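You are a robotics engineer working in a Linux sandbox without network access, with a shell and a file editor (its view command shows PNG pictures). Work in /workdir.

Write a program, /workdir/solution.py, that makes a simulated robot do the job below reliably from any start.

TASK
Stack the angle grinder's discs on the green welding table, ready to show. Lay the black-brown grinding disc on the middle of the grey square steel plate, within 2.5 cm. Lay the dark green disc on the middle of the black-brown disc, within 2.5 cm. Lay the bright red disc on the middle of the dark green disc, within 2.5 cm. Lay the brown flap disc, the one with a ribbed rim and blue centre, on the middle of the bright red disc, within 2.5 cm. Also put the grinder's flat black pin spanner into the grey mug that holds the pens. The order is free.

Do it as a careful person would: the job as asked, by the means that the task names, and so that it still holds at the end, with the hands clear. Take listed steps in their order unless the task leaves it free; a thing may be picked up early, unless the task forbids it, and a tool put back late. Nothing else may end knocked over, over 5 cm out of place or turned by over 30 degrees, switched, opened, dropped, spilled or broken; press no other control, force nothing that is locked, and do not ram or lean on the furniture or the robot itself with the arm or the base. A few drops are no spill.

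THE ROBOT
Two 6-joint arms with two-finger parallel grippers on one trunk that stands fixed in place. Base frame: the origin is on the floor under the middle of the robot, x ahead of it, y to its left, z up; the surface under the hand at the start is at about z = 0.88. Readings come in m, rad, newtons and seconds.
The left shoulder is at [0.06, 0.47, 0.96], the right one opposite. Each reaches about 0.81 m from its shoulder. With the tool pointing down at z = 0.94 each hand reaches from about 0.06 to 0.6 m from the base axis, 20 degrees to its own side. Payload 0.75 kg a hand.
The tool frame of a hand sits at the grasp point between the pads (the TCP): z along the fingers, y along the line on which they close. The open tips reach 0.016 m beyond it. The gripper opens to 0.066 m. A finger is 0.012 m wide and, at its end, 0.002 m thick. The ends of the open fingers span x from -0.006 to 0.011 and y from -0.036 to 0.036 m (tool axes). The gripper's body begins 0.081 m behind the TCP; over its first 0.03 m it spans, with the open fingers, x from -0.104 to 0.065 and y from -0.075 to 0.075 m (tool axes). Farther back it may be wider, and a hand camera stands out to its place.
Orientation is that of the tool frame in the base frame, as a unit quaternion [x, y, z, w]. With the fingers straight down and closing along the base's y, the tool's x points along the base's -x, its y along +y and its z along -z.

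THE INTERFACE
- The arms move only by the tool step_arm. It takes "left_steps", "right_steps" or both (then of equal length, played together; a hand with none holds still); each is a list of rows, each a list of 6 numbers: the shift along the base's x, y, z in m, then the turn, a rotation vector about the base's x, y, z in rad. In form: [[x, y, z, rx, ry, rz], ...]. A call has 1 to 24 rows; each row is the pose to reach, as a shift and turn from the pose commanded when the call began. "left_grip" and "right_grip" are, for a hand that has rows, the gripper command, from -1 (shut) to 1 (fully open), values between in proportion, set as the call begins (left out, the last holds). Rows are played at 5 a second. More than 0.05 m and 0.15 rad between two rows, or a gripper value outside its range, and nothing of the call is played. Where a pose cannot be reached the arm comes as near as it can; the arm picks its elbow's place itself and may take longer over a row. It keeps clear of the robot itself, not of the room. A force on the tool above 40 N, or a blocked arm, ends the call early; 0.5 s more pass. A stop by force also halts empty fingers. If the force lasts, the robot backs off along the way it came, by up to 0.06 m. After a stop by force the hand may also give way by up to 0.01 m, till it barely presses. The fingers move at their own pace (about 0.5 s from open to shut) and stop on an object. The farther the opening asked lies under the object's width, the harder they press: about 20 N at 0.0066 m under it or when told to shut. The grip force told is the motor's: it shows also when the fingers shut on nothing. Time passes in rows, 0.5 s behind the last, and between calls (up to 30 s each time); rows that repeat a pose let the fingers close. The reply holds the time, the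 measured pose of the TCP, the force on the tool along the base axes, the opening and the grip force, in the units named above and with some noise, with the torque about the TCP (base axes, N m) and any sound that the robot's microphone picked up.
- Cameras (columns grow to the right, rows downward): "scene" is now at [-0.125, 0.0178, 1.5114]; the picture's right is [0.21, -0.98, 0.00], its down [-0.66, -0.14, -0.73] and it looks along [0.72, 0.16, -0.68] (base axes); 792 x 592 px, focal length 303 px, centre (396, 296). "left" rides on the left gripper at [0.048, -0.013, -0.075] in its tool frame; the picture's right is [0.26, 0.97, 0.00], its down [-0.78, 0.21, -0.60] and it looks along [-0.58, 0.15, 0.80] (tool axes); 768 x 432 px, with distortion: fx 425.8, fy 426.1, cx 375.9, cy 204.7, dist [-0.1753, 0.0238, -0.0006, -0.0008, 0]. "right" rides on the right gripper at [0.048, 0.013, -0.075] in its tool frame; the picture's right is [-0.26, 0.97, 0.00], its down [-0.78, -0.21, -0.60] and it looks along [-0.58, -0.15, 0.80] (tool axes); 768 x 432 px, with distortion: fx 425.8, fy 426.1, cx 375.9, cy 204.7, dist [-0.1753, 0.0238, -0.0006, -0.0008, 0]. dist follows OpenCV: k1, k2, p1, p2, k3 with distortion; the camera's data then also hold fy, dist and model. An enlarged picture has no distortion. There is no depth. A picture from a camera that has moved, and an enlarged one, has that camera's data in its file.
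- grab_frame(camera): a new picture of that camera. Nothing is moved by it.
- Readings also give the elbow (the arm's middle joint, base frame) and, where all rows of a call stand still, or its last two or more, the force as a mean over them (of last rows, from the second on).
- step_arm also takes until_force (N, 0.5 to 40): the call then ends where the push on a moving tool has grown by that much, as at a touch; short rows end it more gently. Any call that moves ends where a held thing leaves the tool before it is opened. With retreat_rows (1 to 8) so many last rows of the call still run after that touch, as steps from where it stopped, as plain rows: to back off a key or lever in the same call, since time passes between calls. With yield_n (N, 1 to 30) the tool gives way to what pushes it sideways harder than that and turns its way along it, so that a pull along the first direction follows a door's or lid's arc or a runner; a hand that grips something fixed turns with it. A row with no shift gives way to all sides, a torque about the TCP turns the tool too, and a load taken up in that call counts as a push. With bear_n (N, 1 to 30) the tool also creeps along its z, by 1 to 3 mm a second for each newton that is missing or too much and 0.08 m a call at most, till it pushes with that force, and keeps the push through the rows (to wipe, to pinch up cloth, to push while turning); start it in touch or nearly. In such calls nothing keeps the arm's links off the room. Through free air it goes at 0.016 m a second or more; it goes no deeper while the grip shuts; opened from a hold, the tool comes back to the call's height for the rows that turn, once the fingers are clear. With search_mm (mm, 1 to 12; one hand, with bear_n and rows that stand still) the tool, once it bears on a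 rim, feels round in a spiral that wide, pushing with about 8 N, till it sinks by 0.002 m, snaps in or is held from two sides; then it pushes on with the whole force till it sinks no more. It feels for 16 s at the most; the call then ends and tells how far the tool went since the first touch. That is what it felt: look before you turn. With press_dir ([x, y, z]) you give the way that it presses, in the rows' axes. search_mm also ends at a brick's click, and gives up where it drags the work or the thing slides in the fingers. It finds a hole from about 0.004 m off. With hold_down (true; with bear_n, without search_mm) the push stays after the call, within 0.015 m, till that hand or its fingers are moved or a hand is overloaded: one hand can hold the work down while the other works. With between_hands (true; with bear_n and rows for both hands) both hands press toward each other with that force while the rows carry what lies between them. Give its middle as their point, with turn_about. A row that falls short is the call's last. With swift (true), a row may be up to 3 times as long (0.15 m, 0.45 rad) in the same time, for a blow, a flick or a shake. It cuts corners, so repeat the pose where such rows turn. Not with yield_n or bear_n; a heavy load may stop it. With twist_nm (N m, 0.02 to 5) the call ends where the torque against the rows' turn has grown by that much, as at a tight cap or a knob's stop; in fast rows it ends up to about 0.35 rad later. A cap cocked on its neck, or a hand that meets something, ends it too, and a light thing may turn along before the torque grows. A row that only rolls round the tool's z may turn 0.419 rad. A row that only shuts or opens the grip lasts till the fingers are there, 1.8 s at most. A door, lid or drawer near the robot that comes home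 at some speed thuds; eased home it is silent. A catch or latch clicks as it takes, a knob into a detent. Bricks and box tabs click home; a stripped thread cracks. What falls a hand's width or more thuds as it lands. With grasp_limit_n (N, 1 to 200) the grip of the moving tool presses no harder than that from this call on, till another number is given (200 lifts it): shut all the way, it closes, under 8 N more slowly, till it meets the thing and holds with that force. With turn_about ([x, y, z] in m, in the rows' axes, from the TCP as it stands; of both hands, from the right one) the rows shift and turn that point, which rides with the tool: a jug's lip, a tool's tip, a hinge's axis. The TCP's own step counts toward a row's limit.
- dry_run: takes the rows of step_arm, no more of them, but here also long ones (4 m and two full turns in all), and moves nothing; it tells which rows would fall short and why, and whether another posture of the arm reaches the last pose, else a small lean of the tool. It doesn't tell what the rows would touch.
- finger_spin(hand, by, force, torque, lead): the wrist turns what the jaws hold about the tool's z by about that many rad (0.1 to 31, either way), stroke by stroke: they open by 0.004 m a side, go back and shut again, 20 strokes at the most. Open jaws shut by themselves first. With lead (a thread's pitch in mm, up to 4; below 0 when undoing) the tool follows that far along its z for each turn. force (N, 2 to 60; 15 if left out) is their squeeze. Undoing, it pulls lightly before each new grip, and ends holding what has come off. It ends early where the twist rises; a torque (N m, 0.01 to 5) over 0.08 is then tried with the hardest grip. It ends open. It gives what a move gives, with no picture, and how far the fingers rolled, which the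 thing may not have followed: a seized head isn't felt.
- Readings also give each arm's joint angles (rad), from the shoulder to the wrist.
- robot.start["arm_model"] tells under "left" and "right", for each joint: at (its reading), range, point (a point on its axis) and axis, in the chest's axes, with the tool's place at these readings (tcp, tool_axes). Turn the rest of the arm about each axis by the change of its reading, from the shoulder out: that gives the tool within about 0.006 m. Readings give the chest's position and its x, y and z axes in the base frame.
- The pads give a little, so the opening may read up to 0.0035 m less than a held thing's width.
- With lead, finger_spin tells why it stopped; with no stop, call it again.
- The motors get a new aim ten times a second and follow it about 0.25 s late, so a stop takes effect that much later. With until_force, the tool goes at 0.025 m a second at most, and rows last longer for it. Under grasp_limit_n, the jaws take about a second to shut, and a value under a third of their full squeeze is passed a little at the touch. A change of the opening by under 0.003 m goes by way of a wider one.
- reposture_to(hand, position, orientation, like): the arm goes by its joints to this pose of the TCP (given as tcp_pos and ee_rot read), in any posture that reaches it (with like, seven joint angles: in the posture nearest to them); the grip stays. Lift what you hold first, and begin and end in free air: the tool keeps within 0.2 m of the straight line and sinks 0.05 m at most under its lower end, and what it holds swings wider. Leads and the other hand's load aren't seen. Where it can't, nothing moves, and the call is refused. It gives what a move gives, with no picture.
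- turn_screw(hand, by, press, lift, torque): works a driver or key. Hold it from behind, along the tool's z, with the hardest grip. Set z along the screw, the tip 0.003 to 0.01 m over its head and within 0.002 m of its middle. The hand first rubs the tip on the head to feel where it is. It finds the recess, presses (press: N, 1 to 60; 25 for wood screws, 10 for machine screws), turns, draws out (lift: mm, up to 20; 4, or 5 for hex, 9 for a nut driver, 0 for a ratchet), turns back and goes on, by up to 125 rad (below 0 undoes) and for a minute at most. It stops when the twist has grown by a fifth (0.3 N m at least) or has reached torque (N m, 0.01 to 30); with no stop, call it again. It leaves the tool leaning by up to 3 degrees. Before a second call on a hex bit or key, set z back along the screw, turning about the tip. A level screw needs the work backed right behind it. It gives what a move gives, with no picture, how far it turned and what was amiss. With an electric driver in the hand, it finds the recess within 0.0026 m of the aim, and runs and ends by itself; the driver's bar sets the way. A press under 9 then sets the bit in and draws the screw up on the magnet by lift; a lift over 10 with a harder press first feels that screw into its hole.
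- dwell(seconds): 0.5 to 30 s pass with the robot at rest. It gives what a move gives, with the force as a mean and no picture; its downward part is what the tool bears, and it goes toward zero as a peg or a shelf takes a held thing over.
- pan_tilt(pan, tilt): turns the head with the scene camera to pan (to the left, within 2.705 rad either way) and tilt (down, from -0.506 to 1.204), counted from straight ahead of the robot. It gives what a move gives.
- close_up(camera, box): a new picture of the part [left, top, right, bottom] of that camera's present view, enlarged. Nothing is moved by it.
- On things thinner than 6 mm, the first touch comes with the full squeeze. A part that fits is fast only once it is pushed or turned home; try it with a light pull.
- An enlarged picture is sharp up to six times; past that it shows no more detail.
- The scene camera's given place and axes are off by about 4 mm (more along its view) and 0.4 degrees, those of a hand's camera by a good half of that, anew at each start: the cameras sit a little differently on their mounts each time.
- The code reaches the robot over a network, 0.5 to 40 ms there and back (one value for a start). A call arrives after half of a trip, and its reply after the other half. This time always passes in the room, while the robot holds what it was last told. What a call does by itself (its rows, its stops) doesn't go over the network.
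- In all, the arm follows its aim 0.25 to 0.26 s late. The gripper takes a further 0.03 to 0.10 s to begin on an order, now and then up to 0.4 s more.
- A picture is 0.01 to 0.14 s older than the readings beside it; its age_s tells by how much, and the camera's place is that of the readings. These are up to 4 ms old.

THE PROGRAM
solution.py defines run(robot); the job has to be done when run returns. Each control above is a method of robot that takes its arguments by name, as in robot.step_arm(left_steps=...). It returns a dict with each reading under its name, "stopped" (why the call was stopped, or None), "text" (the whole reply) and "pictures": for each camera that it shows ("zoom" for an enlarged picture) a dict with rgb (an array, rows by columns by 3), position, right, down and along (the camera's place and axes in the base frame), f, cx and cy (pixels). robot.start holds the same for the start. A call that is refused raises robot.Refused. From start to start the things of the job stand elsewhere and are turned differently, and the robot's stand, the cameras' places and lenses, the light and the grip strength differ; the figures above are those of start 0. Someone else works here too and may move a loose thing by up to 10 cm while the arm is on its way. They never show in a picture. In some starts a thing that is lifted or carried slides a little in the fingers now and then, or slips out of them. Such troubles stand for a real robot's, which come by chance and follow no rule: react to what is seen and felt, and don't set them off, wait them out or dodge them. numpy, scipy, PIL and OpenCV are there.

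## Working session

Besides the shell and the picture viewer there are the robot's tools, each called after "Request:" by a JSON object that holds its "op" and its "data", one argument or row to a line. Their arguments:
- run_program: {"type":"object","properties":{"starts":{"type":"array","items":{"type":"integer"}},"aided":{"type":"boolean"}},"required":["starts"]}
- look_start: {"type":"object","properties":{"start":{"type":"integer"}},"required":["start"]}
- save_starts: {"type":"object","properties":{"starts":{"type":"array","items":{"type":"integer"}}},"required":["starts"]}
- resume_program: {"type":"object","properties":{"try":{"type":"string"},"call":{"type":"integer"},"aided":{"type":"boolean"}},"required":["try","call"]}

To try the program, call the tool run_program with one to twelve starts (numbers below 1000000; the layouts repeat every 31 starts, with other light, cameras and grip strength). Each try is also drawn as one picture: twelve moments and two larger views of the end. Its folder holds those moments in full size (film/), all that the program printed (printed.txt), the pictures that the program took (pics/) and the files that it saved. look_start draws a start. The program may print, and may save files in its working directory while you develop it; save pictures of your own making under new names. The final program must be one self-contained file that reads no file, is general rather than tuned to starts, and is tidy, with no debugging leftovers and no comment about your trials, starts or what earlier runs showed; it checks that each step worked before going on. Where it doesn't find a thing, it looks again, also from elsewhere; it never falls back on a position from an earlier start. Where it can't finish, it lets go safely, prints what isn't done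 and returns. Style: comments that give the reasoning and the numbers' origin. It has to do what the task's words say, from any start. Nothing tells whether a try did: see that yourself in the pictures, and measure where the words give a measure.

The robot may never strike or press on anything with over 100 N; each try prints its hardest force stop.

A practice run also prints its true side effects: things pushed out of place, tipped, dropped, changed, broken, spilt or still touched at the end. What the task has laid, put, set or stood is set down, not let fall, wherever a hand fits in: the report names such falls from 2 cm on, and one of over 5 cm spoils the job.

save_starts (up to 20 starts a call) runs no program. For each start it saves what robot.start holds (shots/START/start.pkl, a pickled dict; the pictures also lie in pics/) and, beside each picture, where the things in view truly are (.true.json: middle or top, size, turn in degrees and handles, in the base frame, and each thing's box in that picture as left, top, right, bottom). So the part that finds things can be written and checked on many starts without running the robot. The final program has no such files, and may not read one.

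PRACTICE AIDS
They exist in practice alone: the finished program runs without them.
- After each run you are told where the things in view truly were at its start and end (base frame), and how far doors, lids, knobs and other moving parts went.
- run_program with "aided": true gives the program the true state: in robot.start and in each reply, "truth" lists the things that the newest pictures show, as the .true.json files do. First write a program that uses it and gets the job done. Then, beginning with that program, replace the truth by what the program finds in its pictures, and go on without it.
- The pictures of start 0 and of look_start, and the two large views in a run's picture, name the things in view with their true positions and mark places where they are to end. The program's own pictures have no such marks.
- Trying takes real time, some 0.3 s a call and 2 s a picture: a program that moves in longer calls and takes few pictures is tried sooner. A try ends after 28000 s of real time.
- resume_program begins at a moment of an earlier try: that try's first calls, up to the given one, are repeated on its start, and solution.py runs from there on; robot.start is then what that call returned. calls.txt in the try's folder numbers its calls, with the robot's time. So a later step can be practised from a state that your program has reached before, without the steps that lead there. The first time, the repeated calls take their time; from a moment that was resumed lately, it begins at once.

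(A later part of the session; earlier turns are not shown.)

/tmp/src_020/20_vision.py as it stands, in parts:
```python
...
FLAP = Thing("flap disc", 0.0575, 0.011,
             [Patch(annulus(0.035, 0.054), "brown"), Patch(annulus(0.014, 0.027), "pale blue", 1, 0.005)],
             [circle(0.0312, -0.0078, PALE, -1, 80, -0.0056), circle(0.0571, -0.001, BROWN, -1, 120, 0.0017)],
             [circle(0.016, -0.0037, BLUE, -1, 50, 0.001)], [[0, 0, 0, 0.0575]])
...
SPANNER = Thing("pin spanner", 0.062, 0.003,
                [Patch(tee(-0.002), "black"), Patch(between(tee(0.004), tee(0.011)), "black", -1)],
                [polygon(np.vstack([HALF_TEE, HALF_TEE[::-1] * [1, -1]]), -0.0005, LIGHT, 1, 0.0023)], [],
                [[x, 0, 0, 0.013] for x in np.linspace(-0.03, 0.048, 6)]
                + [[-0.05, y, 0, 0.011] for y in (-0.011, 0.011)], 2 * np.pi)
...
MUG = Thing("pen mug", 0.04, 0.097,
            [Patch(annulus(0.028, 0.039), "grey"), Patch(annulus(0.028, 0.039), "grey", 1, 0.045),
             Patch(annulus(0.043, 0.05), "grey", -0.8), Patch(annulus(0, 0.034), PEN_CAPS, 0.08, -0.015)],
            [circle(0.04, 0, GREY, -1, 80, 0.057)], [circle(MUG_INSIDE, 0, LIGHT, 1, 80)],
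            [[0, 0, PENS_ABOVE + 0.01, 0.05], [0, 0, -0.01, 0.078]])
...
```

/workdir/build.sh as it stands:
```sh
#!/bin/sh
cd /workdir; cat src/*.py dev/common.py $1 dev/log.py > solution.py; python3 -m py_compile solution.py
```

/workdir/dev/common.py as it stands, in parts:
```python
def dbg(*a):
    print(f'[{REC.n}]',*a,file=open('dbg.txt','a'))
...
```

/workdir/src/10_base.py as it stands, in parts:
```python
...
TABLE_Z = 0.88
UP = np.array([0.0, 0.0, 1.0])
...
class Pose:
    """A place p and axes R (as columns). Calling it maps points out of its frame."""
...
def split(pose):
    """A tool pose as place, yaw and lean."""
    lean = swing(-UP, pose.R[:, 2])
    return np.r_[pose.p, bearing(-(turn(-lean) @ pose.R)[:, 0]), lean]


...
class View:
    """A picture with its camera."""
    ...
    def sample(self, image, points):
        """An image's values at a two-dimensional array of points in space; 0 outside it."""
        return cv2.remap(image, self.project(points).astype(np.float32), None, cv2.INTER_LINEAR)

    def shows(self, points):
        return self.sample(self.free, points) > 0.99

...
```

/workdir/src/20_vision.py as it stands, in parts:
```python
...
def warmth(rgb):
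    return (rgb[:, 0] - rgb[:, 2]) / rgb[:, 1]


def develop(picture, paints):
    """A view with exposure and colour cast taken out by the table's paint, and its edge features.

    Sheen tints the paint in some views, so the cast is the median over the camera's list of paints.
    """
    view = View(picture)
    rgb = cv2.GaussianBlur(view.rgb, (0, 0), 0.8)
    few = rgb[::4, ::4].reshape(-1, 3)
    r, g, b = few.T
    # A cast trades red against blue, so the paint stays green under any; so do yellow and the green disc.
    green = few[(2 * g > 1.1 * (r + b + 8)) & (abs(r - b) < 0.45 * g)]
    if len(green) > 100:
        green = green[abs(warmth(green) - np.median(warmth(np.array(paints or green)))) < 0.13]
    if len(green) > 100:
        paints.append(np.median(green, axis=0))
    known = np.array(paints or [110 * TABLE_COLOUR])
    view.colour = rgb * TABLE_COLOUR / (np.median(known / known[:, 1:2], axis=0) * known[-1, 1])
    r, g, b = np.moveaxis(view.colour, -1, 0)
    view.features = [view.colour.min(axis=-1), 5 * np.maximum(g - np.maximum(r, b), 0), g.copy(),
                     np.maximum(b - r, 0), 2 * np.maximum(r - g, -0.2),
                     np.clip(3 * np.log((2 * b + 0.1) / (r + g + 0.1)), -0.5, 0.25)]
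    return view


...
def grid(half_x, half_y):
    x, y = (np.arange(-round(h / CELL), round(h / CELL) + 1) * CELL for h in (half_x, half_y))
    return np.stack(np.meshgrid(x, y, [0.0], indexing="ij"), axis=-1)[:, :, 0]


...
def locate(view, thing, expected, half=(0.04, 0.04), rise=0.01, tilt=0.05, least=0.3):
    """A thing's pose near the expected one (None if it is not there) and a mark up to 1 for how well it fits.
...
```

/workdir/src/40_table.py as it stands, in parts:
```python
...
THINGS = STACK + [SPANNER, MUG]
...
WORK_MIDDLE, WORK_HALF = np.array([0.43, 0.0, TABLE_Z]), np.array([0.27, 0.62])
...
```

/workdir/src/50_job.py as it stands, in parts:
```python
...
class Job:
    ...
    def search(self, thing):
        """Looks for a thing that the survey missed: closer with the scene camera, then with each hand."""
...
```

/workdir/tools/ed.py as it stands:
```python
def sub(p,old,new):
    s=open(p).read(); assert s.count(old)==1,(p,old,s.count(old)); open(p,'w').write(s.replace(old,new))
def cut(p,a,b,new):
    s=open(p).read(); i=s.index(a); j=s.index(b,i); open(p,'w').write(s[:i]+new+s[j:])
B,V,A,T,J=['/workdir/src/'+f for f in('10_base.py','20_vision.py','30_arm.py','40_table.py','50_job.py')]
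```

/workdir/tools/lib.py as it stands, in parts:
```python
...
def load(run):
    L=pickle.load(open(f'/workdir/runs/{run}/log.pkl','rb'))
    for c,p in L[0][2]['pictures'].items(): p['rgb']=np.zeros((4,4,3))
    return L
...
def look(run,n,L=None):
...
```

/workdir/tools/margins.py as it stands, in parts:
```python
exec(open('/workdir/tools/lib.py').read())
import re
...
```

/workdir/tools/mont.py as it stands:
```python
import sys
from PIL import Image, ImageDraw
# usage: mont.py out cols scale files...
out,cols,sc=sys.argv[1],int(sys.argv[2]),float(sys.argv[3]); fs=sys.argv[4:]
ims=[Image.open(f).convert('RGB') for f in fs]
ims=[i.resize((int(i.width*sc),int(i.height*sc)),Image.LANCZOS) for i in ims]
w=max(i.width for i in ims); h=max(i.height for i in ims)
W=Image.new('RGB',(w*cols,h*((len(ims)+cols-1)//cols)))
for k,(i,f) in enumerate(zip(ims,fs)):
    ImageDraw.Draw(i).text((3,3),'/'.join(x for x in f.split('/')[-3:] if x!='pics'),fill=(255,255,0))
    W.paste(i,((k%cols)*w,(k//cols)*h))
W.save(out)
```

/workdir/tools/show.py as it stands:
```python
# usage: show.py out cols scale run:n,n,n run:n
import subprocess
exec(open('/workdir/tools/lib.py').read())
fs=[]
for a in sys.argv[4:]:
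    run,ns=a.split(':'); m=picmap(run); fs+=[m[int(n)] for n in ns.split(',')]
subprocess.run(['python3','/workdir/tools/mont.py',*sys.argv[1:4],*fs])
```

```bash
cd /workdir && cat > tools/cast.py <<'E'
exec(open('/workdir/tools/lib.py').read())
seen={}
for d in sorted(glob.glob('/workdir/runs/0*_start*/pics/000_scene.png'))+sorted(glob.glob('/workdir/shots/*/pics/*scene.png')):
    s=int(d.split('/')[3].split('start')[-1]); seen.setdefault(s,d)
R={c:[] for c in('scene','left','right')}
for s,d in sorted(seen.items()):
    for cam in R:
        f=d.replace('scene',cam)
        p=json.load(open(f[:-4]+'.json')); p['rgb']=cv2.imread(f)[...,::-1]; v=View(p)
        pts=grid(.09,.35)[::3,::3]+[.38,0,TABLE_Z]
        c=v.sample(cv2.GaussianBlur(v.rgb,(0,0),1),pts)[v.shows(pts)]
        r,g,b=c.T; ok=(2*g>1.1*(r+b+8))
        m=np.median(c[ok],0); paints=[]; develop(p,paints); e=paints[0] if paints else np.ones(3)
        G=v.rgb[...,1]; hp=abs(G-cv2.GaussianBlur(G,(0,0),1.5))
        noise=np.median(v.sample(hp,pts)[v.shows(pts)][ok])/m[1]*100
        def gr(sig):
            x=cv2.GaussianBlur(G,(0,0),sig); return np.percentile(np.hypot(*np.gradient(x)),99)
        R[cam].append((s,m[1],(m[2]-m[0])/m[1],2*m[1]/(m[0]+m[2]),noise,gr(.6)/gr(2.5),(e[2]-e[0])/e[1]-(m[2]-m[0])/m[1]))
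for cam,a in R.items():
    a=np.array(a)
    for i,n in enumerate(['bright','cast','green','noise','sharp','casterr'],1):
        b=a[np.argsort(a[:,i])]; f=lambda r:' '.join('%d:%.2f'%(x[0],x[i]) for x in r)
        print(cam,n,f(b[:3]),'| %.2f |'%np.median(a[:,i]),f(b[-3:]))
E
python3 tools/cast.py
```

```text
scene bright 197:72.61 164:73.32 218:85.16 | 105.94 | 110:128.83 6:131.56 109:135.32
scene cast 159:-0.37 229:-0.13 98:-0.11 | -0.02 | 107:0.09 225:0.11 220:0.16
scene green 159:1.15 229:1.18 98:1.18 | 1.21 | 188:1.24 197:1.24 220:1.26
scene noise 221:0.62 163:0.64 18:0.65 | 0.98 | 31:1.73 19:1.78 235:1.79
scene sharp 186:2.51 191:2.52 40:2.53 | 3.02 | 111:3.56 199:3.57 230:3.61
scene casterr 31:-0.01 0:-0.00 186:-0.00 | 0.00 | 47:0.01 105:0.01 223:0.01
left bright 78:78.89 169:89.91 39:96.28 | 123.59 | 129:170.96 222:171.78 101:178.68
left cast 155:-0.11 196:-0.10 223:-0.10 | -0.01 | 187:0.13 156:0.20 43:0.26
left green 95:1.16 5:1.16 4:1.17 | 1.20 | 232:1.23 40:1.24 156:1.24
left noise 222:0.32 220:0.33 96:0.34 | 0.68 | 136:1.43 64:1.45 39:1.59
left sharp 125:1.91 1:1.95 229:1.97 | 2.54 | 11:3.11 138:3.12 106:3.16
left casterr 109:-0.02 43:-0.01 124:-0.01 | 0.00 | 11:0.01 189:0.01 95:0.01
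right bright 135:70.80 170:88.06 9:91.42 | 115.53 | 156:147.48 105:148.07 104:162.72
right cast 78:-0.20 220:-0.18 136:-0.11 | -0.03 | 97:0.05 73:0.08 170:0.09
right green 104:1.16 6:1.16 220:1.17 | 1.20 | 40:1.22 192:1.22 233:1.23
right noise 109:0.35 142:0.38 62:0.43 | 0.75 | 1:1.65 9:1.71 135:1.71
right sharp 134:1.92 103:1.94 200:1.99 | 2.48 | 219:2.94 190:2.99 94:3.07
right casterr 133:-0.02 186:-0.02 108:-0.02 | -0.00 | 18:0.01 3:0.01 139:0.01
```

```bash
cd /workdir && python3 - <<'E'
exec(open('tools/ed.py').read())
sub(V,"    green = few[(2 * g > 1.1 * (r + b + 8)) & (abs(r - b) < 0.45 * g)]\n","    green = few[g > 1.1 * np.sqrt(r * b) + 4]\n")
sub(V,"green)))) < 0.13]","green)))) < 0.15]")
sub(V,"    return (rgb[:, 0] - rgb[:, 2]) / rgb[:, 1]\n","    return np.log((rgb[:, 0] + 1) / (rgb[:, 2] + 1))\n")
sub(V,"    # A cast trades red against blue, so the paint stays green under any; so do yellow and the green disc.\n","    # A cast trades red against blue, so the paint stays green; its warmth tells it from other green things.\n")
E
python3 tools/cast.py | grep casterr; ./build.sh
```

```text
scene casterr 159:-0.01 31:-0.01 225:-0.00 | 0.00 | 47:0.01 105:0.01 223:0.01
left casterr 109:-0.02 43:-0.01 124:-0.01 | 0.00 | 189:0.01 11:0.01 95:0.01
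right casterr 133:-0.02 186:-0.02 108:-0.02 | -0.00 | 43:0.01 18:0.01 139:0.01
```

Request:
{"op": "run_program", "data": {
  "starts": [159,220,197,235,186,135,101,156,125,134,109,164]
}}

```text
start 159: the program ran to its end; ended at 592 s after 317 calls; force stops 2, the hardest at 40 N; side effects: none; picture: runs/041_start159/film.png
truly, at the start (base frame, m): worn grinding disc middle [0.324, 0.327, 0.882], turned -99.0 degrees; square steel plate middle [0.43, -0.008, 0.883], turned -90.0 degrees; green grinding disc middle [0.32, -0.05, 0.882], turned -90.0 degrees; red grinding disc middle [0.398, -0.383, 0.883], turned -17.0 degrees; flap disc middle [0.333, 0.13, 0.885], turned 6.0 degrees; pin spanner middle [0.381, -0.13, 0.881], turned -90.0 degrees; pen mug middle [0.565, -0.243, 0.931], turned -90.0 degrees; blue paint pen middle [0.544, -0.205, 0.955], turned -85.0 degrees; green paint pen middle [0.557, -0.209, 0.95], turned -85.0 degrees; yellow paint pen middle [0.569, -0.243, 0.95], turned -85.0 degrees; welder cord middle [0.622, 0.302, 0.905]
truly, at the end (base frame, m): worn grinding disc middle [0.428, -0.007, 0.888], turned -143.0 degrees; square steel plate middle [0.431, -0.008, 0.883], turned -90.0 degrees; green grinding disc middle [0.429, -0.011, 0.893], turned -120.0 degrees; red grinding disc middle [0.43, -0.012, 0.899], turned -3.0 degrees; flap disc middle [0.431, -0.011, 0.907], turned 16.0 degrees; pin spanner middle [0.538, -0.238, 0.949], turned 112.0 degrees; pen mug middle [0.565, -0.243, 0.931], turned -90.0 degrees; yellow paint pen middle [0.569, -0.243, 0.95], turned -85.0 degrees; blue paint pen middle [0.544, -0.205, 0.955], turned -85.0 degrees
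truly, parts that move: gun trigger slides from 0 (shut) to 5 (open) mm: -0 at the start, -0 to -0 on the way, -0 at the end; earth clamp lever turns from 0 (shut) to 22 (open) degrees: -0 at the start, -0 to -0 on the way, -0 at the end; wire speed dial turns from 0 (shut) to 270 (open) degrees: 135 at the start, 135 to 135 on the way, 135 at the end; volts dial turns from 0 (shut) to 270 (open) degrees: 0 at the start, 0 to 0 on the way, 0 at the end
Not done: the pin spanner was not seen in the mug.

start 220: the program ran to its end; ended at 318 s after 208 calls; force stops 0; side effects: none; picture: runs/041_start220/film.png
truly, at the start (base frame, m): worn grinding disc middle [0.281, 0.335, 0.882], turned 11.0 degrees; square steel plate middle [0.441, -0.067, 0.883], turned 85.0 degrees; green grinding disc middle [0.284, -0.082, 0.882], turned 73.0 degrees; red grinding disc middle [0.417, -0.381, 0.883], turned 155.0 degrees; flap disc middle [0.363, 0.095, 0.885], turned -131.0 degrees; pin spanner middle [0.381, -0.18, 0.881], turned -90.0 degrees; pen mug middle [0.565, -0.293, 0.931], turned -90.0 degrees; blue paint pen middle [0.544, -0.255, 0.955], turned -85.0 degrees; green paint pen middle [0.557, -0.259, 0.95], turned -85.0 degrees; yellow paint pen middle [0.569, -0.293, 0.95], turned -85.0 degrees
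truly, at the end (base frame, m): worn grinding disc middle [0.441, -0.065, 0.888], turned -50.0 degrees; square steel plate middle [0.441, -0.067, 0.883], turned 86.0 degrees; green grinding disc middle [0.441, -0.066, 0.893], turned 44.0 degrees; red grinding disc middle [0.443, -0.067, 0.899], turned 172.0 degrees; flap disc middle [0.444, -0.067, 0.907], turned -116.0 degrees; pin spanner middle [0.538, -0.284, 0.949], turned 113.0 degrees; pen mug middle [0.565, -0.293, 0.931], turned -90.0 degrees; yellow paint pen middle [0.569, -0.293, 0.95], turned -85.0 degrees; blue paint pen middle [0.544, -0.255, 0.955], turned -85.0 degrees; green paint pen middle [0.557, -0.259, 0.95], turned -85.0 degrees; fan speed dial middle [0.453, 0.812, 0.842], turned to 0.0 degrees (shut 0.0, open 270.0); grinder plug middle [0.584, 0.769, 0.911], turned 148.0 degrees
truly, parts that move: fan speed dial turns from 0 (shut) to 270 (open) degrees: 0 at the start, 0 to 0 on the way, 0 at the end; gun trigger slides from 0 (shut) to 5 (open) mm: -0 at the start, -0 to -0 on the way, -0 at the end; earth clamp lever turns from 0 (shut) to 22 (open) degrees: -0 at the start, -0 to -0 on the way, -0 at the end; wire speed dial turns from 0 (shut) to 270 (open) degrees: 135 at the start, 135 to 135 on the way, 135 at the end; volts dial turns from 0 (shut) to 270 (open) degrees: 0 at the start, 0 to 0 on the way, 0 at the end
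Done: the four discs are stacked on the plate and the pin spanner stands in the mug.

start 197: the program ran to its end; ended at 673 s after 358 calls; force stops 7, the hardest at 40 N; side effects: none; picture: runs/041_start197/film.png
truly, at the start (base frame, m): worn grinding disc middle [0.328, 0.249, 0.882], turned 88.0 degrees; square steel plate middle [0.43, -0.108, 0.883], turned -90.0 degrees; green grinding disc middle [0.32, -0.15, 0.882], turned -90.0 degrees; red grinding disc middle [0.42, -0.33, 0.883], turned -94.0 degrees; flap disc middle [0.394, 0.044, 0.885], turned -70.0 degrees; pin spanner middle [0.381, -0.23, 0.881], turned -90.0 degrees; pen mug middle [0.565, -0.343, 0.931], turned -90.0 degrees; blue paint pen middle [0.544, -0.305, 0.955], turned -85.0 degrees; green paint pen middle [0.557, -0.309, 0.95], turned -85.0 degrees; yellow paint pen middle [0.569, -0.343, 0.95], turned -85.0 degrees; grinder plug middle [0.584, 0.719, 0.911], turned 148.0 degrees
truly, at the end (base frame, m): worn grinding disc middle [0.433, -0.106, 0.888], turned 27.0 degrees; square steel plate middle [0.43, -0.107, 0.883], turned -90.0 degrees; green grinding disc middle [0.436, -0.106, 0.893], turned -106.0 degrees; red grinding disc middle [0.436, -0.107, 0.899], turned -64.0 degrees; flap disc middle [0.438, -0.107, 0.907], turned -72.0 degrees; pin spanner middle [0.538, -0.336, 0.949], turned 115.0 degrees; pen mug middle [0.565, -0.343, 0.931], turned -90.0 degrees; blue paint pen middle [0.544, -0.305, 0.955], turned -85.0 degrees; yellow paint pen middle [0.569, -0.343, 0.95], turned -85.0 degrees; fan speed dial middle [0.453, 0.762, 0.842], turned to 0.0 degrees (shut 0.0, open 270.0); grinder plug middle [0.584, 0.719, 0.911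], turned 148.0 degrees
truly, parts that move: fan speed dial turns from 0 (shut) to 270 (open) degrees: 0 at the start, 0 to 0 on the way, 0 at the end; fan switch turns from 0 (shut) to 46 (open) degrees: -0 at the start, -0 to -0 on the way, -0 at the end; gun trigger slides from 0 (shut) to 5 (open) mm: -0 at the start, -0 to -0 on the way, -0 at the end; earth clamp lever turns from 0 (shut) to 22 (open) degrees: -0 at the start, -0 to -0 on the way, -0 at the end; wire speed dial turns from 0 (shut) to 270 (open) degrees: 135 at the start, 135 to 135 on the way, 135 at the end; volts dial turns from 0 (shut) to 270 (open) degrees: 0 at the start, 0 to 0 on the way, 0 at the end
Not done: the pin spanner was not seen in the mug.

start 235: the program ran to its end; ended at 310 s after 197 calls; force stops 0; side effects: none; picture: runs/041_start235/film.png
truly, at the start (base frame, m): worn grinding disc middle [0.316, 0.335, 0.882], turned 175.0 degrees; square steel plate middle [0.43, -0.008, 0.883], turned -90.0 degrees; green grinding disc middle [0.289, 0.003, 0.882], turned 47.0 degrees; red grinding disc middle [0.386, -0.373, 0.883], turned -105.0 degrees; flap disc middle [0.298, 0.153, 0.885], turned 179.0 degrees; pin spanner middle [0.381, -0.13, 0.881], turned -90.0 degrees; pen mug middle [0.565, -0.243, 0.931], turned -90.0 degrees; blue paint pen middle [0.544, -0.205, 0.955], turned -85.0 degrees; green paint pen middle [0.557, -0.209, 0.95], turned -85.0 degrees; yellow paint pen middle [0.569, -0.243, 0.95], turned -85.0 degrees; welder cord middle [0.622, 0.302, 0.905]
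truly, at the end (base frame, m): worn grinding disc middle [0.43, -0.012, 0.888], turned 129.0 degrees; square steel plate middle [0.431, -0.008, 0.883], turned -90.0 degrees; green grinding disc middle [0.433, -0.011, 0.893], turned 16.0 degrees; red grinding disc middle [0.434, -0.009, 0.899], turned -91.0 degrees; flap disc middle [0.437, -0.011, 0.907], turned -172.0 degrees; pin spanner middle [0.538, -0.237, 0.949], turned 117.0 degrees; pen mug middle [0.564, -0.243, 0.931], turned -90.0 degrees; yellow paint pen middle [0.569, -0.243, 0.95], turned -85.0 degrees; blue paint pen middle [0.544, -0.206, 0.955], turned -85.0 degrees
truly, parts that move: gun trigger slides from 0 (shut) to 5 (open) mm: -0 at the start, -0 to -0 on the way, -0 at the end; earth clamp lever turns from 0 (shut) to 22 (open) degrees: -0 at the start, -0 to -0 on the way, -0 at the end; wire speed dial turns from 0 (shut) to 270 (open) degrees: 135 at the start, 135 to 135 on the way, 135 at the end; volts dial turns from 0 (shut) to 270 (open) degrees: 0 at the start, 0 to 0 on the way, 0 at the end
Done: the four discs are stacked on the plate and the pin spanner stands in the mug.

start 186: the program ran to its end; ended at 299 s after 193 calls; force stops 0; side effects: none; picture: runs/041_start186/film.png
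truly, at the start (base frame, m): worn grinding disc middle [0.375, 0.391, 0.882], turned 13.0 degrees; square steel plate middle [0.444, -0.003, 0.883], turned -90.0 degrees; green grinding disc middle [0.32, -0.05, 0.882], turned -90.0 degrees; red grinding disc middle [0.369, -0.281, 0.883], turned -18.0 degrees; flap disc middle [0.311, 0.108, 0.885], turned 80.0 degrees; pin spanner middle [0.381, -0.13, 0.881], turned -90.0 degrees; pen mug middle [0.565, -0.243, 0.931], turned -90.0 degrees; blue paint pen middle [0.544, -0.205, 0.955], turned -85.0 degrees; green paint pen middle [0.557, -0.209, 0.95], turned -85.0 degrees; yellow paint pen middle [0.569, -0.242, 0.95], turned -85.0 degrees; gun hose middle [0.631, 0.084, 0.928]; earth lead middle [0.606, 0.124, 0.892]
truly, at the end (base frame, m): worn grinding disc middle [0.445, -0.005, 0.888], turned -1.0 degrees; square steel plate middle [0.444, -0.004, 0.883], turned -90.0 degrees; green grinding disc middle [0.447, -0.007, 0.893], turned -120.0 degrees; red grinding disc middle [0.446, -0.007, 0.899], turned -15.0 degrees; flap disc middle [0.447, -0.008, 0.907], turned 74.0 degrees; pin spanner middle [0.539, -0.239, 0.949], turned 123.0 degrees; pen mug middle [0.565, -0.243, 0.931], turned -90.0 degrees; yellow paint pen middle [0.569, -0.242, 0.95], turned -85.0 degrees; blue paint pen middle [0.544, -0.205, 0.955], turned -85.0 degrees
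truly, parts that move: gun trigger slides from 0 (shut) to 5 (open) mm: -0 at the start, -0 to -0 on the way, -0 at the end; earth clamp lever turns from 0 (shut) to 22 (open) degrees: -0 at the start, -0 to -0 on the way, -0 at the end; wire speed dial turns from 0 (shut) to 270 (open) degrees: 135 at the start, 135 to 135 on the way, 135 at the end; volts dial turns from 0 (shut) to 270 (open) degrees: 0 at the start, 0 to 0 on the way, 0 at the end
Done: the four discs are stacked on the plate and the pin spanner stands in the mug.

start 135: the program ran to its end; ended at 348 s after 225 calls; force stops 0; side effects: none; picture: runs/041_start135/film.png
truly, at the start (base frame, m): worn grinding disc middle [0.328, 0.249, 0.882], turned 88.0 degrees; square steel plate middle [0.43, -0.108, 0.883], turned -90.0 degrees; green grinding disc middle [0.32, -0.15, 0.882], turned -90.0 degrees; red grinding disc middle [0.42, -0.33, 0.883], turned -94.0 degrees; flap disc middle [0.394, 0.044, 0.885], turned -70.0 degrees; pin spanner middle [0.381, -0.23, 0.881], turned -90.0 degrees; pen mug middle [0.565, -0.343, 0.931], turned -90.0 degrees; blue paint pen middle [0.544, -0.305, 0.955], turned -85.0 degrees; green paint pen middle [0.557, -0.309, 0.95], turned -85.0 degrees; yellow paint pen middle [0.569, -0.343, 0.95], turned -85.0 degrees; grinder plug middle [0.584, 0.719, 0.911], turned 148.0 degrees
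truly, at the end (base frame, m): worn grinding disc middle [0.43, -0.106, 0.888], turned 26.0 degrees; square steel plate middle [0.43, -0.107, 0.883], turned -90.0 degrees; green grinding disc middle [0.433, -0.105, 0.893], turned -92.0 degrees; red grinding disc middle [0.435, -0.104, 0.899], turned -63.0 degrees; flap disc middle [0.436, -0.107, 0.907], turned -62.0 degrees; pin spanner middle [0.538, -0.337, 0.949], turned 120.0 degrees; pen mug middle [0.565, -0.343, 0.931], turned -90.0 degrees; blue paint pen middle [0.544, -0.305, 0.955], turned -85.0 degrees; yellow paint pen middle [0.569, -0.343, 0.95], turned -85.0 degrees; green paint pen middle [0.557, -0.309, 0.95], turned -85.0 degrees; fan speed dial middle [0.453, 0.762, 0.842], turned to 0.0 degrees (shut 0.0, open 270.0); grinder plug middle [0.584, 0.719, 0.911], turned 148.0 degrees
truly, parts that move: fan speed dial turns from 0 (shut) to 270 (open) degrees: 0 at the start, 0 to 0 on the way, 0 at the end; fan switch turns from 0 (shut) to 46 (open) degrees: -0 at the start, -0 to -0 on the way, -0 at the end; gun trigger slides from 0 (shut) to 5 (open) mm: -0 at the start, -0 to -0 on the way, -0 at the end; earth clamp lever turns from 0 (shut) to 22 (open) degrees: -0 at the start, -0 to -0 on the way, -0 at the end; wire speed dial turns from 0 (shut) to 270 (open) degrees: 135 at the start, 135 to 135 on the way, 135 at the end; volts dial turns from 0 (shut) to 270 (open) degrees: 0 at the start, 0 to 0 on the way, 0 at the end
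Done: the four discs are stacked on the plate and the pin spanner stands in the mug.

start 101: the program ran to its end; ended at 315 s after 205 calls; force stops 0; side effects: none; picture: runs/041_start101/film.png
truly, at the start (base frame, m): worn grinding disc middle [0.342, 0.364, 0.882], turned -112.0 degrees; square steel plate middle [0.43, -0.007, 0.883], turned -90.0 degrees; green grinding disc middle [0.281, -0.001, 0.882], turned -96.0 degrees; red grinding disc middle [0.415, -0.305, 0.883], turned 156.0 degrees; flap disc middle [0.284, 0.137, 0.885], turned -174.0 degrees; pin spanner middle [0.381, -0.13, 0.881], turned -90.0 degrees; pen mug middle [0.565, -0.243, 0.931], turned -90.0 degrees; blue paint pen middle [0.544, -0.205, 0.955], turned -85.0 degrees; green paint pen middle [0.557, -0.209, 0.95], turned -85.0 degrees; yellow paint pen middle [0.569, -0.242, 0.95], turned -85.0 degrees; welder cord middle [0.622, 0.302, 0.905]
truly, at the end (base frame, m): worn grinding disc middle [0.431, -0.009, 0.888], turned -127.0 degrees; square steel plate middle [0.431, -0.008, 0.883], turned -90.0 degrees; green grinding disc middle [0.434, -0.008, 0.893], turned -128.0 degrees; red grinding disc middle [0.436, -0.008, 0.899], turned 171.0 degrees; flap disc middle [0.44, -0.009, 0.907], turned -171.0 degrees; pin spanner middle [0.538, -0.236, 0.949], turned 113.0 degrees; pen mug middle [0.565, -0.243, 0.931], turned -90.0 degrees; yellow paint pen middle [0.569, -0.242, 0.95], turned -85.0 degrees; blue paint pen middle [0.544, -0.205, 0.955], turned -85.0 degrees
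truly, parts that move: gun trigger slides from 0 (shut) to 5 (open) mm: -0 at the start, -0 to -0 on the way, -0 at the end; earth clamp lever turns from 0 (shut) to 22 (open) degrees: -0 at the start, -0 to -0 on the way, -0 at the end; wire speed dial turns from 0 (shut) to 270 (open) degrees: 135 at the start, 135 to 135 on the way, 135 at the end; volts dial turns from 0 (shut) to 270 (open) degrees: 0 at the start, 0 to 0 on the way, 0 at the end
Done: the four discs are stacked on the plate and the pin spanner stands in the mug.

start 156: the program ran to its end; ended at 340 s after 210 calls; force stops 0; side effects: none; picture: runs/041_start156/film.png
truly, at the start (base frame, m): worn grinding disc middle [0.301, 0.348, 0.882], turned -14.0 degrees; square steel plate middle [0.43, -0.008, 0.883], turned -90.0 degrees; green grinding disc middle [0.276, -0.018, 0.882], turned -5.0 degrees; red grinding disc middle [0.433, -0.274, 0.883], turned 71.0 degrees; flap disc middle [0.309, 0.148, 0.885], turned 76.0 degrees; pin spanner middle [0.381, -0.13, 0.881], turned -90.0 degrees; pen mug middle [0.565, -0.243, 0.931], turned -90.0 degrees; blue paint pen middle [0.544, -0.205, 0.955], turned -85.0 degrees; green paint pen middle [0.557, -0.209, 0.95], turned -85.0 degrees; yellow paint pen middle [0.569, -0.243, 0.95], turned -85.0 degrees; welder cord middle [0.622, 0.302, 0.905]
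truly, at the end (base frame, m): worn grinding disc middle [0.427, -0.005, 0.888], turned -75.0 degrees; square steel plate middle [0.43, -0.007, 0.883], turned -90.0 degrees; green grinding disc middle [0.427, -0.005, 0.893], turned -37.0 degrees; red grinding disc middle [0.427, -0.005, 0.899], turned 98.0 degrees; flap disc middle [0.426, -0.002, 0.907], turned 76.0 degrees; pin spanner middle [0.538, -0.236, 0.949], turned 107.0 degrees; pen mug middle [0.565, -0.243, 0.931], turned -90.0 degrees; yellow paint pen middle [0.569, -0.243, 0.95], turned -85.0 degrees
truly, parts that move: gun trigger slides from 0 (shut) to 5 (open) mm: -0 at the start, -0 to -0 on the way, -0 at the end; earth clamp lever turns from 0 (shut) to 22 (open) degrees: -0 at the start, -0 to -0 on the way, -0 at the end; wire speed dial turns from 0 (shut) to 270 (open) degrees: 135 at the start, 135 to 135 on the way, 135 at the end; volts dial turns from 0 (shut) to 270 (open) degrees: 0 at the start, 0 to 0 on the way, 0 at the end
Done: the four discs are stacked on the plate and the pin spanner stands in the mug.

start 125: the program ran to its end; ended at 322 s after 196 calls; force stops 0; side effects: none; picture: runs/041_start125/film.png
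truly, at the start (base frame, m): worn grinding disc middle [0.301, 0.348, 0.882], turned -14.0 degrees; square steel plate middle [0.43, -0.008, 0.883], turned -90.0 degrees; green grinding disc middle [0.276, -0.018, 0.882], turned -5.0 degrees; red grinding disc middle [0.433, -0.274, 0.883], turned 71.0 degrees; flap disc middle [0.309, 0.148, 0.885], turned 76.0 degrees; pin spanner middle [0.381, -0.13, 0.881], turned -90.0 degrees; pen mug middle [0.565, -0.243, 0.931], turned -90.0 degrees; blue paint pen middle [0.544, -0.205, 0.955], turned -85.0 degrees; green paint pen middle [0.557, -0.209, 0.95], turned -85.0 degrees; yellow paint pen middle [0.569, -0.243, 0.95], turned -85.0 degrees; earth lead middle [0.607, 0.123, 0.892]; gun hose middle [0.631, 0.084, 0.928]
truly, at the end (base frame, m): worn grinding disc middle [0.428, -0.008, 0.888], turned -75.0 degrees; square steel plate middle [0.43, -0.008, 0.883], turned -90.0 degrees; green grinding disc middle [0.43, -0.008, 0.893], turned -36.0 degrees; red grinding disc middle [0.429, -0.008, 0.899], turned 102.0 degrees; flap disc middle [0.43, -0.007, 0.907], turned 87.0 degrees; pin spanner middle [0.537, -0.237, 0.949], turned 110.0 degrees; pen mug middle [0.565, -0.243, 0.931], turned -90.0 degrees; yellow paint pen middle [0.569, -0.243, 0.95], turned -85.0 degrees
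truly, parts that move: gun trigger slides from 0 (shut) to 5 (open) mm: -0 at the start, -0 to -0 on the way, -0 at the end; earth clamp lever turns from 0 (shut) to 22 (open) degrees: -0 at the start, -0 to -0 on the way, -0 at the end; wire speed dial turns from 0 (shut) to 270 (open) degrees: 135 at the start, 135 to 135 on the way, 135 at the end; volts dial turns from 0 (shut) to 270 (open) degrees: 0 at the start, 0 to 0 on the way, 0 at the end
Done: the four discs are stacked on the plate and the pin spanner stands in the mug.

start 134: the program ran to its end; ended at 406 s after 245 calls; force stops 0; side effects: none; picture: runs/041_start134/film.png
truly, at the start (base frame, m): worn grinding disc middle [0.345, 0.372, 0.882], turned -72.0 degrees; square steel plate middle [0.48, 0.043, 0.883], turned -90.0 degrees; green grinding disc middle [0.348, 0.014, 0.882], turned -81.0 degrees; red grinding disc middle [0.381, -0.384, 0.883], turned 141.0 degrees; flap disc middle [0.356, 0.175, 0.885], turned 100.0 degrees; pin spanner middle [0.431, -0.08, 0.881], turned -90.0 degrees; pen mug middle [0.615, -0.193, 0.931], turned -90.0 degrees; blue paint pen middle [0.594, -0.155, 0.955], turned -85.0 degrees; green paint pen middle [0.607, -0.159, 0.95], turned -85.0 degrees; yellow paint pen middle [0.619, -0.192, 0.95], turned -85.0 degrees
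truly, at the end (base frame, m): worn grinding disc middle [0.48, 0.043, 0.888], turned -86.0 degrees; square steel plate middle [0.48, 0.042, 0.883], turned -90.0 degrees; green grinding disc middle [0.478, 0.043, 0.893], turned -82.0 degrees; red grinding disc middle [0.475, 0.043, 0.899], turned -162.0 degrees; flap disc middle [0.477, 0.046, 0.907], turned 81.0 degrees; pin spanner middle [0.587, -0.187, 0.949], turned 112.0 degrees; pen mug middle [0.615, -0.193, 0.931], turned -90.0 degrees
truly, parts that move: gun trigger slides from 0 (shut) to 5 (open) mm: -0 at the start, -0 to -0 on the way, -0 at the end; earth clamp lever turns from 0 (shut) to 22 (open) degrees: -0 at the start, -0 to -0 on the way, -0 at the end; wire speed dial turns from 0 (shut) to 270 (open) degrees: 135 at the start, 135 to 135 on the way, 135 at the end; volts dial turns from 0 (shut) to 270 (open) degrees: 0 at the start, 0 to 0 on the way, 0 at the end
Done: the four discs are stacked on the plate and the pin spanner stands in the mug.

start 109: the program ran to its end; ended at 402 s after 237 calls; force stops 0; side effects: none; picture: runs/041_start109/film.png
truly, at the start (base frame, m): worn grinding disc middle [0.338, 0.425, 0.882], turned -110.0 degrees; square steel plate middle [0.489, 0.011, 0.883], turned -170.0 degrees; green grinding disc middle [0.349, 0.064, 0.882], turned -94.0 degrees; red grinding disc middle [0.453, -0.304, 0.883], turned 101.0 degrees; flap disc middle [0.438, 0.237, 0.885], turned -19.0 degrees; pin spanner middle [0.431, -0.08, 0.881], turned -90.0 degrees; pen mug middle [0.615, -0.193, 0.931], turned -90.0 degrees
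truly, at the end (base frame, m): worn grinding disc middle [0.49, 0.009, 0.888], turned -141.0 degrees; square steel plate middle [0.489, 0.011, 0.883], turned -170.0 degrees; green grinding disc middle [0.492, 0.006, 0.893], turned -84.0 degrees; red grinding disc middle [0.491, 0.006, 0.899], turned 146.0 degrees; flap disc middle [0.494, 0.005, 0.907], turned -38.0 degrees; pin spanner middle [0.587, -0.185, 0.949], turned 108.0 degrees; pen mug middle [0.615, -0.193, 0.931], turned -90.0 degrees
truly, parts that move: gun trigger slides from 0 (shut) to 5 (open) mm: -0 at the start, -0 to -0 on the way, -0 at the end; earth clamp lever turns from 0 (shut) to 22 (open) degrees: -0 at the start, -0 to -0 on the way, -0 at the end; wire speed dial turns from 0 (shut) to 270 (open) degrees: 135 at the start, 135 to 135 on the way, 135 at the end; volts dial turns from 0 (shut) to 270 (open) degrees: 0 at the start, 0 to 0 on the way, 0 at the end
Done: the four discs are stacked on the plate and the pin spanner stands in the mug.

start 164: the program ran to its end; ended at 320 s after 203 calls; force stops 0; side effects: none; picture: runs/041_start164/film.png
truly, at the start (base frame, m): worn grinding disc middle [0.32, 0.276, 0.882], turned 141.0 degrees; square steel plate middle [0.4, 0.041, 0.883], turned 89.0 degrees; green grinding disc middle [0.32, -0.1, 0.882], turned -90.0 degrees; red grinding disc middle [0.368, -0.294, 0.883], turned -31.0 degrees; flap disc middle [0.273, 0.029, 0.885], turned 177.0 degrees; pin spanner middle [0.381, -0.18, 0.881], turned -90.0 degrees; pen mug middle [0.565, -0.293, 0.931], turned -90.0 degrees; blue paint pen middle [0.544, -0.255, 0.955], turned -85.0 degrees; green paint pen middle [0.557, -0.259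, 0.95], turned -85.0 degrees; yellow paint pen middle [0.569, -0.292, 0.95], turned -85.0 degrees
truly, at the end (base frame, m): worn grinding disc middle [0.401, 0.039, 0.888], turned 139.0 degrees; square steel plate middle [0.4, 0.041, 0.883], turned 89.0 degrees; green grinding disc middle [0.402, 0.041, 0.893], turned -76.0 degrees; red grinding disc middle [0.401, 0.043, 0.899], turned 13.0 degrees; flap disc middle [0.403, 0.044, 0.907], turned 174.0 degrees; pin spanner middle [0.538, -0.286, 0.949], turned 119.0 degrees; pen mug middle [0.565, -0.293, 0.931], turned -90.0 degrees; yellow paint pen middle [0.569, -0.292, 0.95], turned -85.0 degrees; blue paint pen middle [0.544, -0.255, 0.955], turned -85.0 degrees; green paint pen middle [0.557, -0.259, 0.95], turned -85.0 degrees; fan speed dial middle [0.453, 0.812, 0.842], turned to 0.0 degrees (shut 0.0, open 270.0); grinder plug middle [0.584, 0.769, 0.911], turned 148.0 degrees
truly, parts that move: fan speed dial turns from 0 (shut) to 270 (open) degrees: 0 at the start, 0 to 0 on the way, 0 at the end; gun trigger slides from 0 (shut) to 5 (open) mm: -0 at the start, -0 to -0 on the way, -0 at the end; earth clamp lever turns from 0 (shut) to 22 (open) degrees: -0 at the start, -0 to -0 on the way, -0 at the end; wire speed dial turns from 0 (shut) to 270 (open) degrees: 135 at the start, 135 to 135 on the way, 135 at the end; volts dial turns from 0 (shut) to 270 (open) degrees: 0 at the start, 0 to 0 on the way, 0 at the end
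Done: the four discs are stacked on the plate and the pin spanner stands in the mug.
```

```bash
cd /workdir && for s in 159 197; do sed -n '/STEP pin spanner 1/,$p' runs/041_start$s/dbg.txt | grep -E 'STEP|TROUBLE|rim|see ' | cut -c1-130 | head -18; done; grep -h 'rim hidden' runs/041*/dbg.txt runs/033*/dbg.txt | awk '{printf "%.0f ", $4*1000}'; echo; grep TROUBLE runs/041*/dbg.txt | grep -v -E 'start(159|197)' | cut -c1-170
```

```text
[158] STEP pin spanner 1
[160]   see right pen mug (0.36, 0.88) [ 3.4 -1.6 -0. ] [ 0. -0.]
[160]   rim hidden 0.0
[163]   see right pin spanner (0.93, 0.96) [ 0.6 -0.7  0.3] [ 0.4 -0.1]
[166]   see right pin spanner (0.56, 0.94) [-0.1  0.6 -0.9] [ 0.3 -0.9]
[181]   rim 0.91 [-0.3  1.3 -1.4]
[184]   rim 0.72 [-0.5  0.1 -1.6]
[197]   see right pen mug (0.28, 0.69) [ 2.4 -1.5 -0.1] [ 0. -0.]
[197]   rim hidden 0.031171580440618726
[201] STEP pin spanner 2
[203]   see right pen mug (0.25, 0.72) [ 2.4 -0.7 -0.1] [-0. -0.]
[203]   rim hidden 0.031171580440618726
[209] TROUBLE a move ended early: stopped in row 17 (left hand): the force on the tool passed its limit at 40 N (the readings are 
[216] STEP pin spanner 3
[218]   see right pen mug (0.26, 0.69) [ 2.7 -1.3 -0.3] [ 0. -0.]
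[218]   rim hidden 0.031171580440618726
[221]   see left pin spanner (0.24, 0.53) [-10.1   7.5   1.2] [ 0.4 -0.1]
[224]   see left pin spanner (0.24, 0.78) [  7.9 -15.4 -13.1] [-0.1  0.1]
[190] STEP pin spanner 1
[193]   see right pen mug (0.36, 0.83) [-0.6  0.4 -0.5] [ 0. -0.]
[193]   rim hidden 0.0
[196]   see right pin spanner (0.95, 0.96) [ 0.5 -1.3  0.3] [ 0.3 -0.1]
[199]   see right pin spanner (0.49, 0.95) [-1.   1.7 -0.7] [ 0.1 -0.3]
[214]   rim 0.92 [-0.4  0.4 -0.9]
[218]   rim 0.69 [-0.2 -0.7 -1.7]
[228]   see right pen mug (0.28, 0.7) [-0.7  0.2 -0.8] [ 0. -0.]
[228]   rim hidden 0.031171580440618726
[233] STEP pin spanner 2
[236]   see right pen mug (0.26, 0.7) [-0.8  0.4 -1. ] [-0. -0.]
[236]   rim hidden 0.03050835532486088
[242] TROUBLE a move ended early: stopped in row 12 (left hand): the force on the tool passed its limit at 40 N (the readings are 
[249] STEP pin spanner 3
[252]   see right pen mug (0.26, 0.69) [-0.8  0.3 -0.8] [ 0. -0.]
[252]   rim hidden 0.031171580440618726
[258] TROUBLE a move ended early: stopped in row 12 (left hand): the force on the tool passed its limit at 40 N (the readings are 
[265] STEP pin spanner 4
0 30 0 31 0 31 0 31 0 34 0 27 0 31 31 31 31 31 30 31 31 31 0 34 0 29 0 31 31 31 31 31 31 31 31 31 0 33 0 32 0 31 0 31 0 29 0 30 0 31 0 31 0 31 0 29 0 32 0 32 0 32 0 30 
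runs/041_start109/dbg.txt:[187] TROUBLE the flap disc has slipped from the hands
runs/041_start220/dbg.txt:[40] TROUBLE a move ended early: stopped in row 4 (left hand): the held thing left the tool; the commanded pose is now the measured one
```

```bash
cd /workdir && for s in 159 197; do sed -n '/STEP flap disc 1/,$p' runs/041_start$s/dbg.txt | grep -E 'survey|places|turn|fetch|carry' | cut -c1-200 | head -8; done; python3 tools/show.py /tmp/m.png 2 0.8 041_start159:200 041_start197:232
```

```text
[157] survey 0.22 {'flap ': 0.95, 'pin s': 0.92, 'pen m': 0.55}
[158]   places stee*(422,-4,6) blac*(421,-4,11) dark*(422,-7,16) red *(424,-9,22) flap(423,-8,33) pin (374,-126,3) pen (556,-220,97)
[200] survey 0.22 {'flap ': 0.95, 'pen m': 0.43, 'pin s': 0.56}
[201]   places stee*(422,-4,6) blac*(421,-4,11) dark*(422,-7,16) red *(424,-9,22) flap(423,-8,33) pin (696,455,3) pen (556,-220,97)
[204]  turn -0.005 19.09647442204506
[204]  turn 0.045 inf
[204]  fetch 3.231958143795092 ('left', array([ 0.7568,  0.4533,  0.9024, -0.0261, -0.0229, -0.8797,  0.    ]), array([ 0.071 , -0.0004,  0.    ]), array([-0.3326,  0.0065, -0.    ]))
[215] survey 0.22 {'flap ': 0.94, 'pen m': 0.43, 'pin s': 0.55}
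[189] survey 0.222 {'flap ': 0.86, 'pin s': 0.95, 'pen m': 0.57}
[190]   places stee*(427,-104,6) blac*(430,-103,11) dark*(433,-103,16) red *(433,-104,22) flap(435,-104,33) pin (378,-227,3) pen (562,-322,97)
[232] survey 0.222 {'flap ': 0.86, 'pen m': 0.48, 'pin s': 0.56}
[233]   places stee*(427,-104,6) blac*(430,-103,11) dark*(433,-103,16) red *(433,-104,22) flap(435,-104,33) pin (681,354,3) pen (562,-322,97)
[238]  turn -0.005 16.037475548647876
[238]  turn 0.045 inf
[238]  fetch 2.889575571389498 ('left', array([ 0.7422,  0.354 ,  0.9024, -0.1872, -0.1638, -0.8646,  0.    ]), array([ 0.071 , -0.0005,  0.    ]), array([-0.3179,  0.007 , -0.    ]))
[248] survey 0.222 {'flap ': 0.86, 'pen m': 0.47, 'pin s': 0.56}
```

View /tmp/m.png

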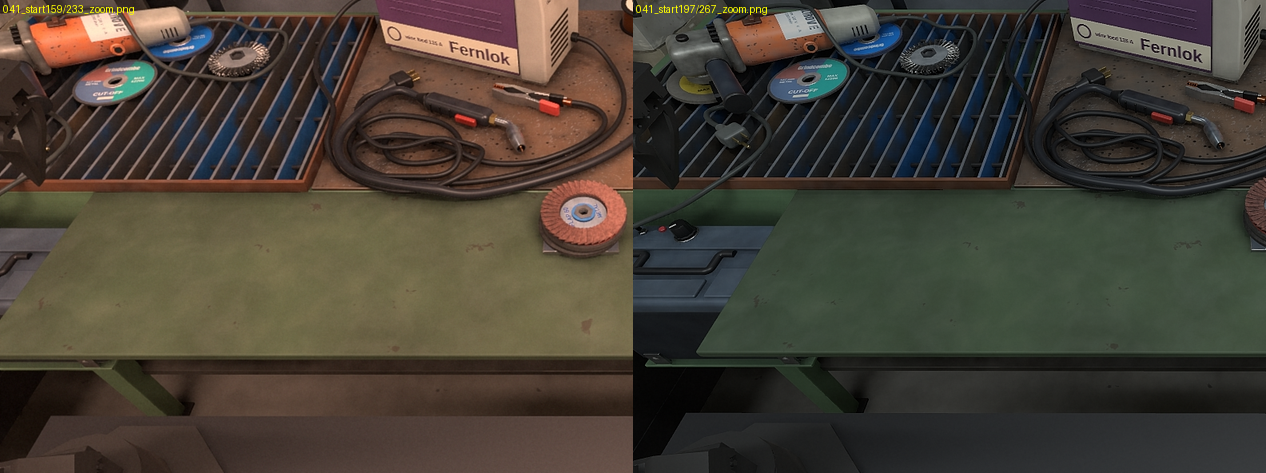

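```bash
cd /workdir && cat > tools/falses.py <<'E'
exec(open('/workdir/tools/lib.py').read())
import re
from multiprocessing import Pool
cv2.setNumThreads(1)
def one(run):
    txt=open(f'/workdir/runs/{run}/dbg.txt').read(); L=load(run)
    ns=[int(n) for n in re.findall(r'\[(\d+)\] survey',txt)]; out=[]
    use=[ns[0],ns[-1]]
    m=re.search(r'\[(\d+)\] STEP pin spanner 2',txt)
    if m: use.append(max(n for n in ns if n<=int(m[1])))
    for i,n in enumerate(use):
        half=WORK_HALF*[1,.55]
        for side,c in((-1,n-1),(1,n)):
            v=look(run,c,L); mid=WORK_MIDDLE+[0,side*(WORK_HALF-half)[1],0]
            for t in (THINGS if i<2 and len(sys.argv)<2 else [SPANNER]):
                p,mk=locate(v,t,Pose(mid+UP*t.height),half,.01,.01,least=.1)
                out.append((run,i,side,t.name,mk,None if p is None else p.p[:2].round(2),v.q))
    return out
runs=[d.split('/')[3] for d in sorted(glob.glob('/workdir/runs/0*_start*/dbg.txt')) if d.split('/')[3][:3] in('027','033','034','041','042','043','044','045')]
R=sum(Pool(6).map(one,runs),[])
for t in THINGS:
    first=sorted(max([r for r in R if r[:2]==(run,0) and r[3]==t.name],key=lambda r:r[4],default=[0]*5)[4] for run in runs)
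    if first[-1]==0: continue
    print(t.name,'true',np.round(first[:4],2),'%.2f'%np.median(first))
    last=sorted([r for r in R if r[1]==1 and r[3]==t.name and r[5] is not None and (t not in(FLAP,MUG) or r[2]>0 and r[5][0]>.52)],key=lambda r:-r[4])
    for r in last[:9 if t is SPANNER else 3]: print('    last',r[0],'%.2f'%r[4],r[5],r[6])
for r in R:
    if r[1]==2 and r[2]<0: print('dropped',r[0],'%.2f'%r[4],r[5],r[6])
E
nproc; time OMP_NUM_THREADS=1 python3 tools/falses.py
```

```text
2
steel plate true [0.99 1.   1.   1.  ] 1.00
    last 027_start43 1.00 [0.48 0.08] (1.0, 1.0)
    last 027_start43 0.55 [0.48 0.08] (0.55, 1.0)
    last 033_start42 0.31 [0.37 0.63] (0.55, 0.55)
black-brown disc true [0.76 0.76 0.76 0.76] 0.78
    last 027_start43 0.78 [0.34 0.31] (0.78, 1.0)
dark green disc true [0.75 0.75 0.76 0.77] 0.79
    last 027_start43 0.80 [0.35 0.02] (0.8, 1.0)
    last 027_start43 0.79 [0.35 0.02] (0.79, 1.0)
red disc true [0.72 0.73 0.74 0.75] 0.77
    last 027_start43 0.75 [ 0.43 -0.33] (0.75, 1.0)
flap disc true [0.96 0.96 0.96 0.97] 0.99
pin spanner true [0.87 0.92 0.93 0.93] 0.95
    last 027_start16 0.95 [ 0.58 -0.26] (0.99, 0.96)
    last 034_start74 0.89 [ 0.48 -0.19] (0.97, 0.92)
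    last 027_start31 0.86 [ 0.52 -0.2 ] (0.96, 0.9)
    last 033_start49 0.60 [0.22 0.3 ] (0.83, 0.72)
    last 033_start49 0.60 [ 0.16 -0.  ] (0.74, 0.8)
    last 041_start125 0.59 [0.23 0.3 ] (0.84, 0.71)
    last 033_start35 0.59 [0.21 0.29] (0.84, 0.71)
    last 041_start220 0.59 [0.18 0.26] (0.83, 0.71)
    last 027_start15 0.59 [0.19 0.22] (0.83, 0.71)
pen mug true [0.44 0.45 0.45 0.45] 0.54
    last 041_start135 0.11 [0.65 0.5 ] (0.3, 0.36)
dropped 027_start11 0.94 [ 0.38 -0.23] (0.99, 0.95)
dropped 027_start15 0.95 [ 0.37 -0.13] (1.0, 0.95)
dropped 027_start16 0.95 [ 0.58 -0.26] (0.99, 0.96)
dropped 027_start31 0.87 [ 0.52 -0.2 ] (0.97, 0.9)
dropped 034_start64 0.94 [ 0.37 -0.12] (1.0, 0.95)
dropped 034_start65 0.83 [ 0.45 -0.33] (1.0, 0.83)
dropped 034_start68 0.91 [ 0.37 -0.22] (0.97, 0.94)
dropped 034_start72 0.94 [ 0.43 -0.08] (0.98, 0.96)
dropped 034_start74 0.95 [ 0.49 -0.18] (0.97, 0.98)
dropped 034_start78 0.93 [ 0.43 -0.21] (0.96, 0.97)
dropped 041_start159 0.33 [ 0.68 -0.12] (0.64, 0.52)
dropped 041_start197 0.28 [ 0.16 -0.16] (0.74, 0.38)
real	5m39.286s
user	10m59.602s
sys	0m7.357s
```

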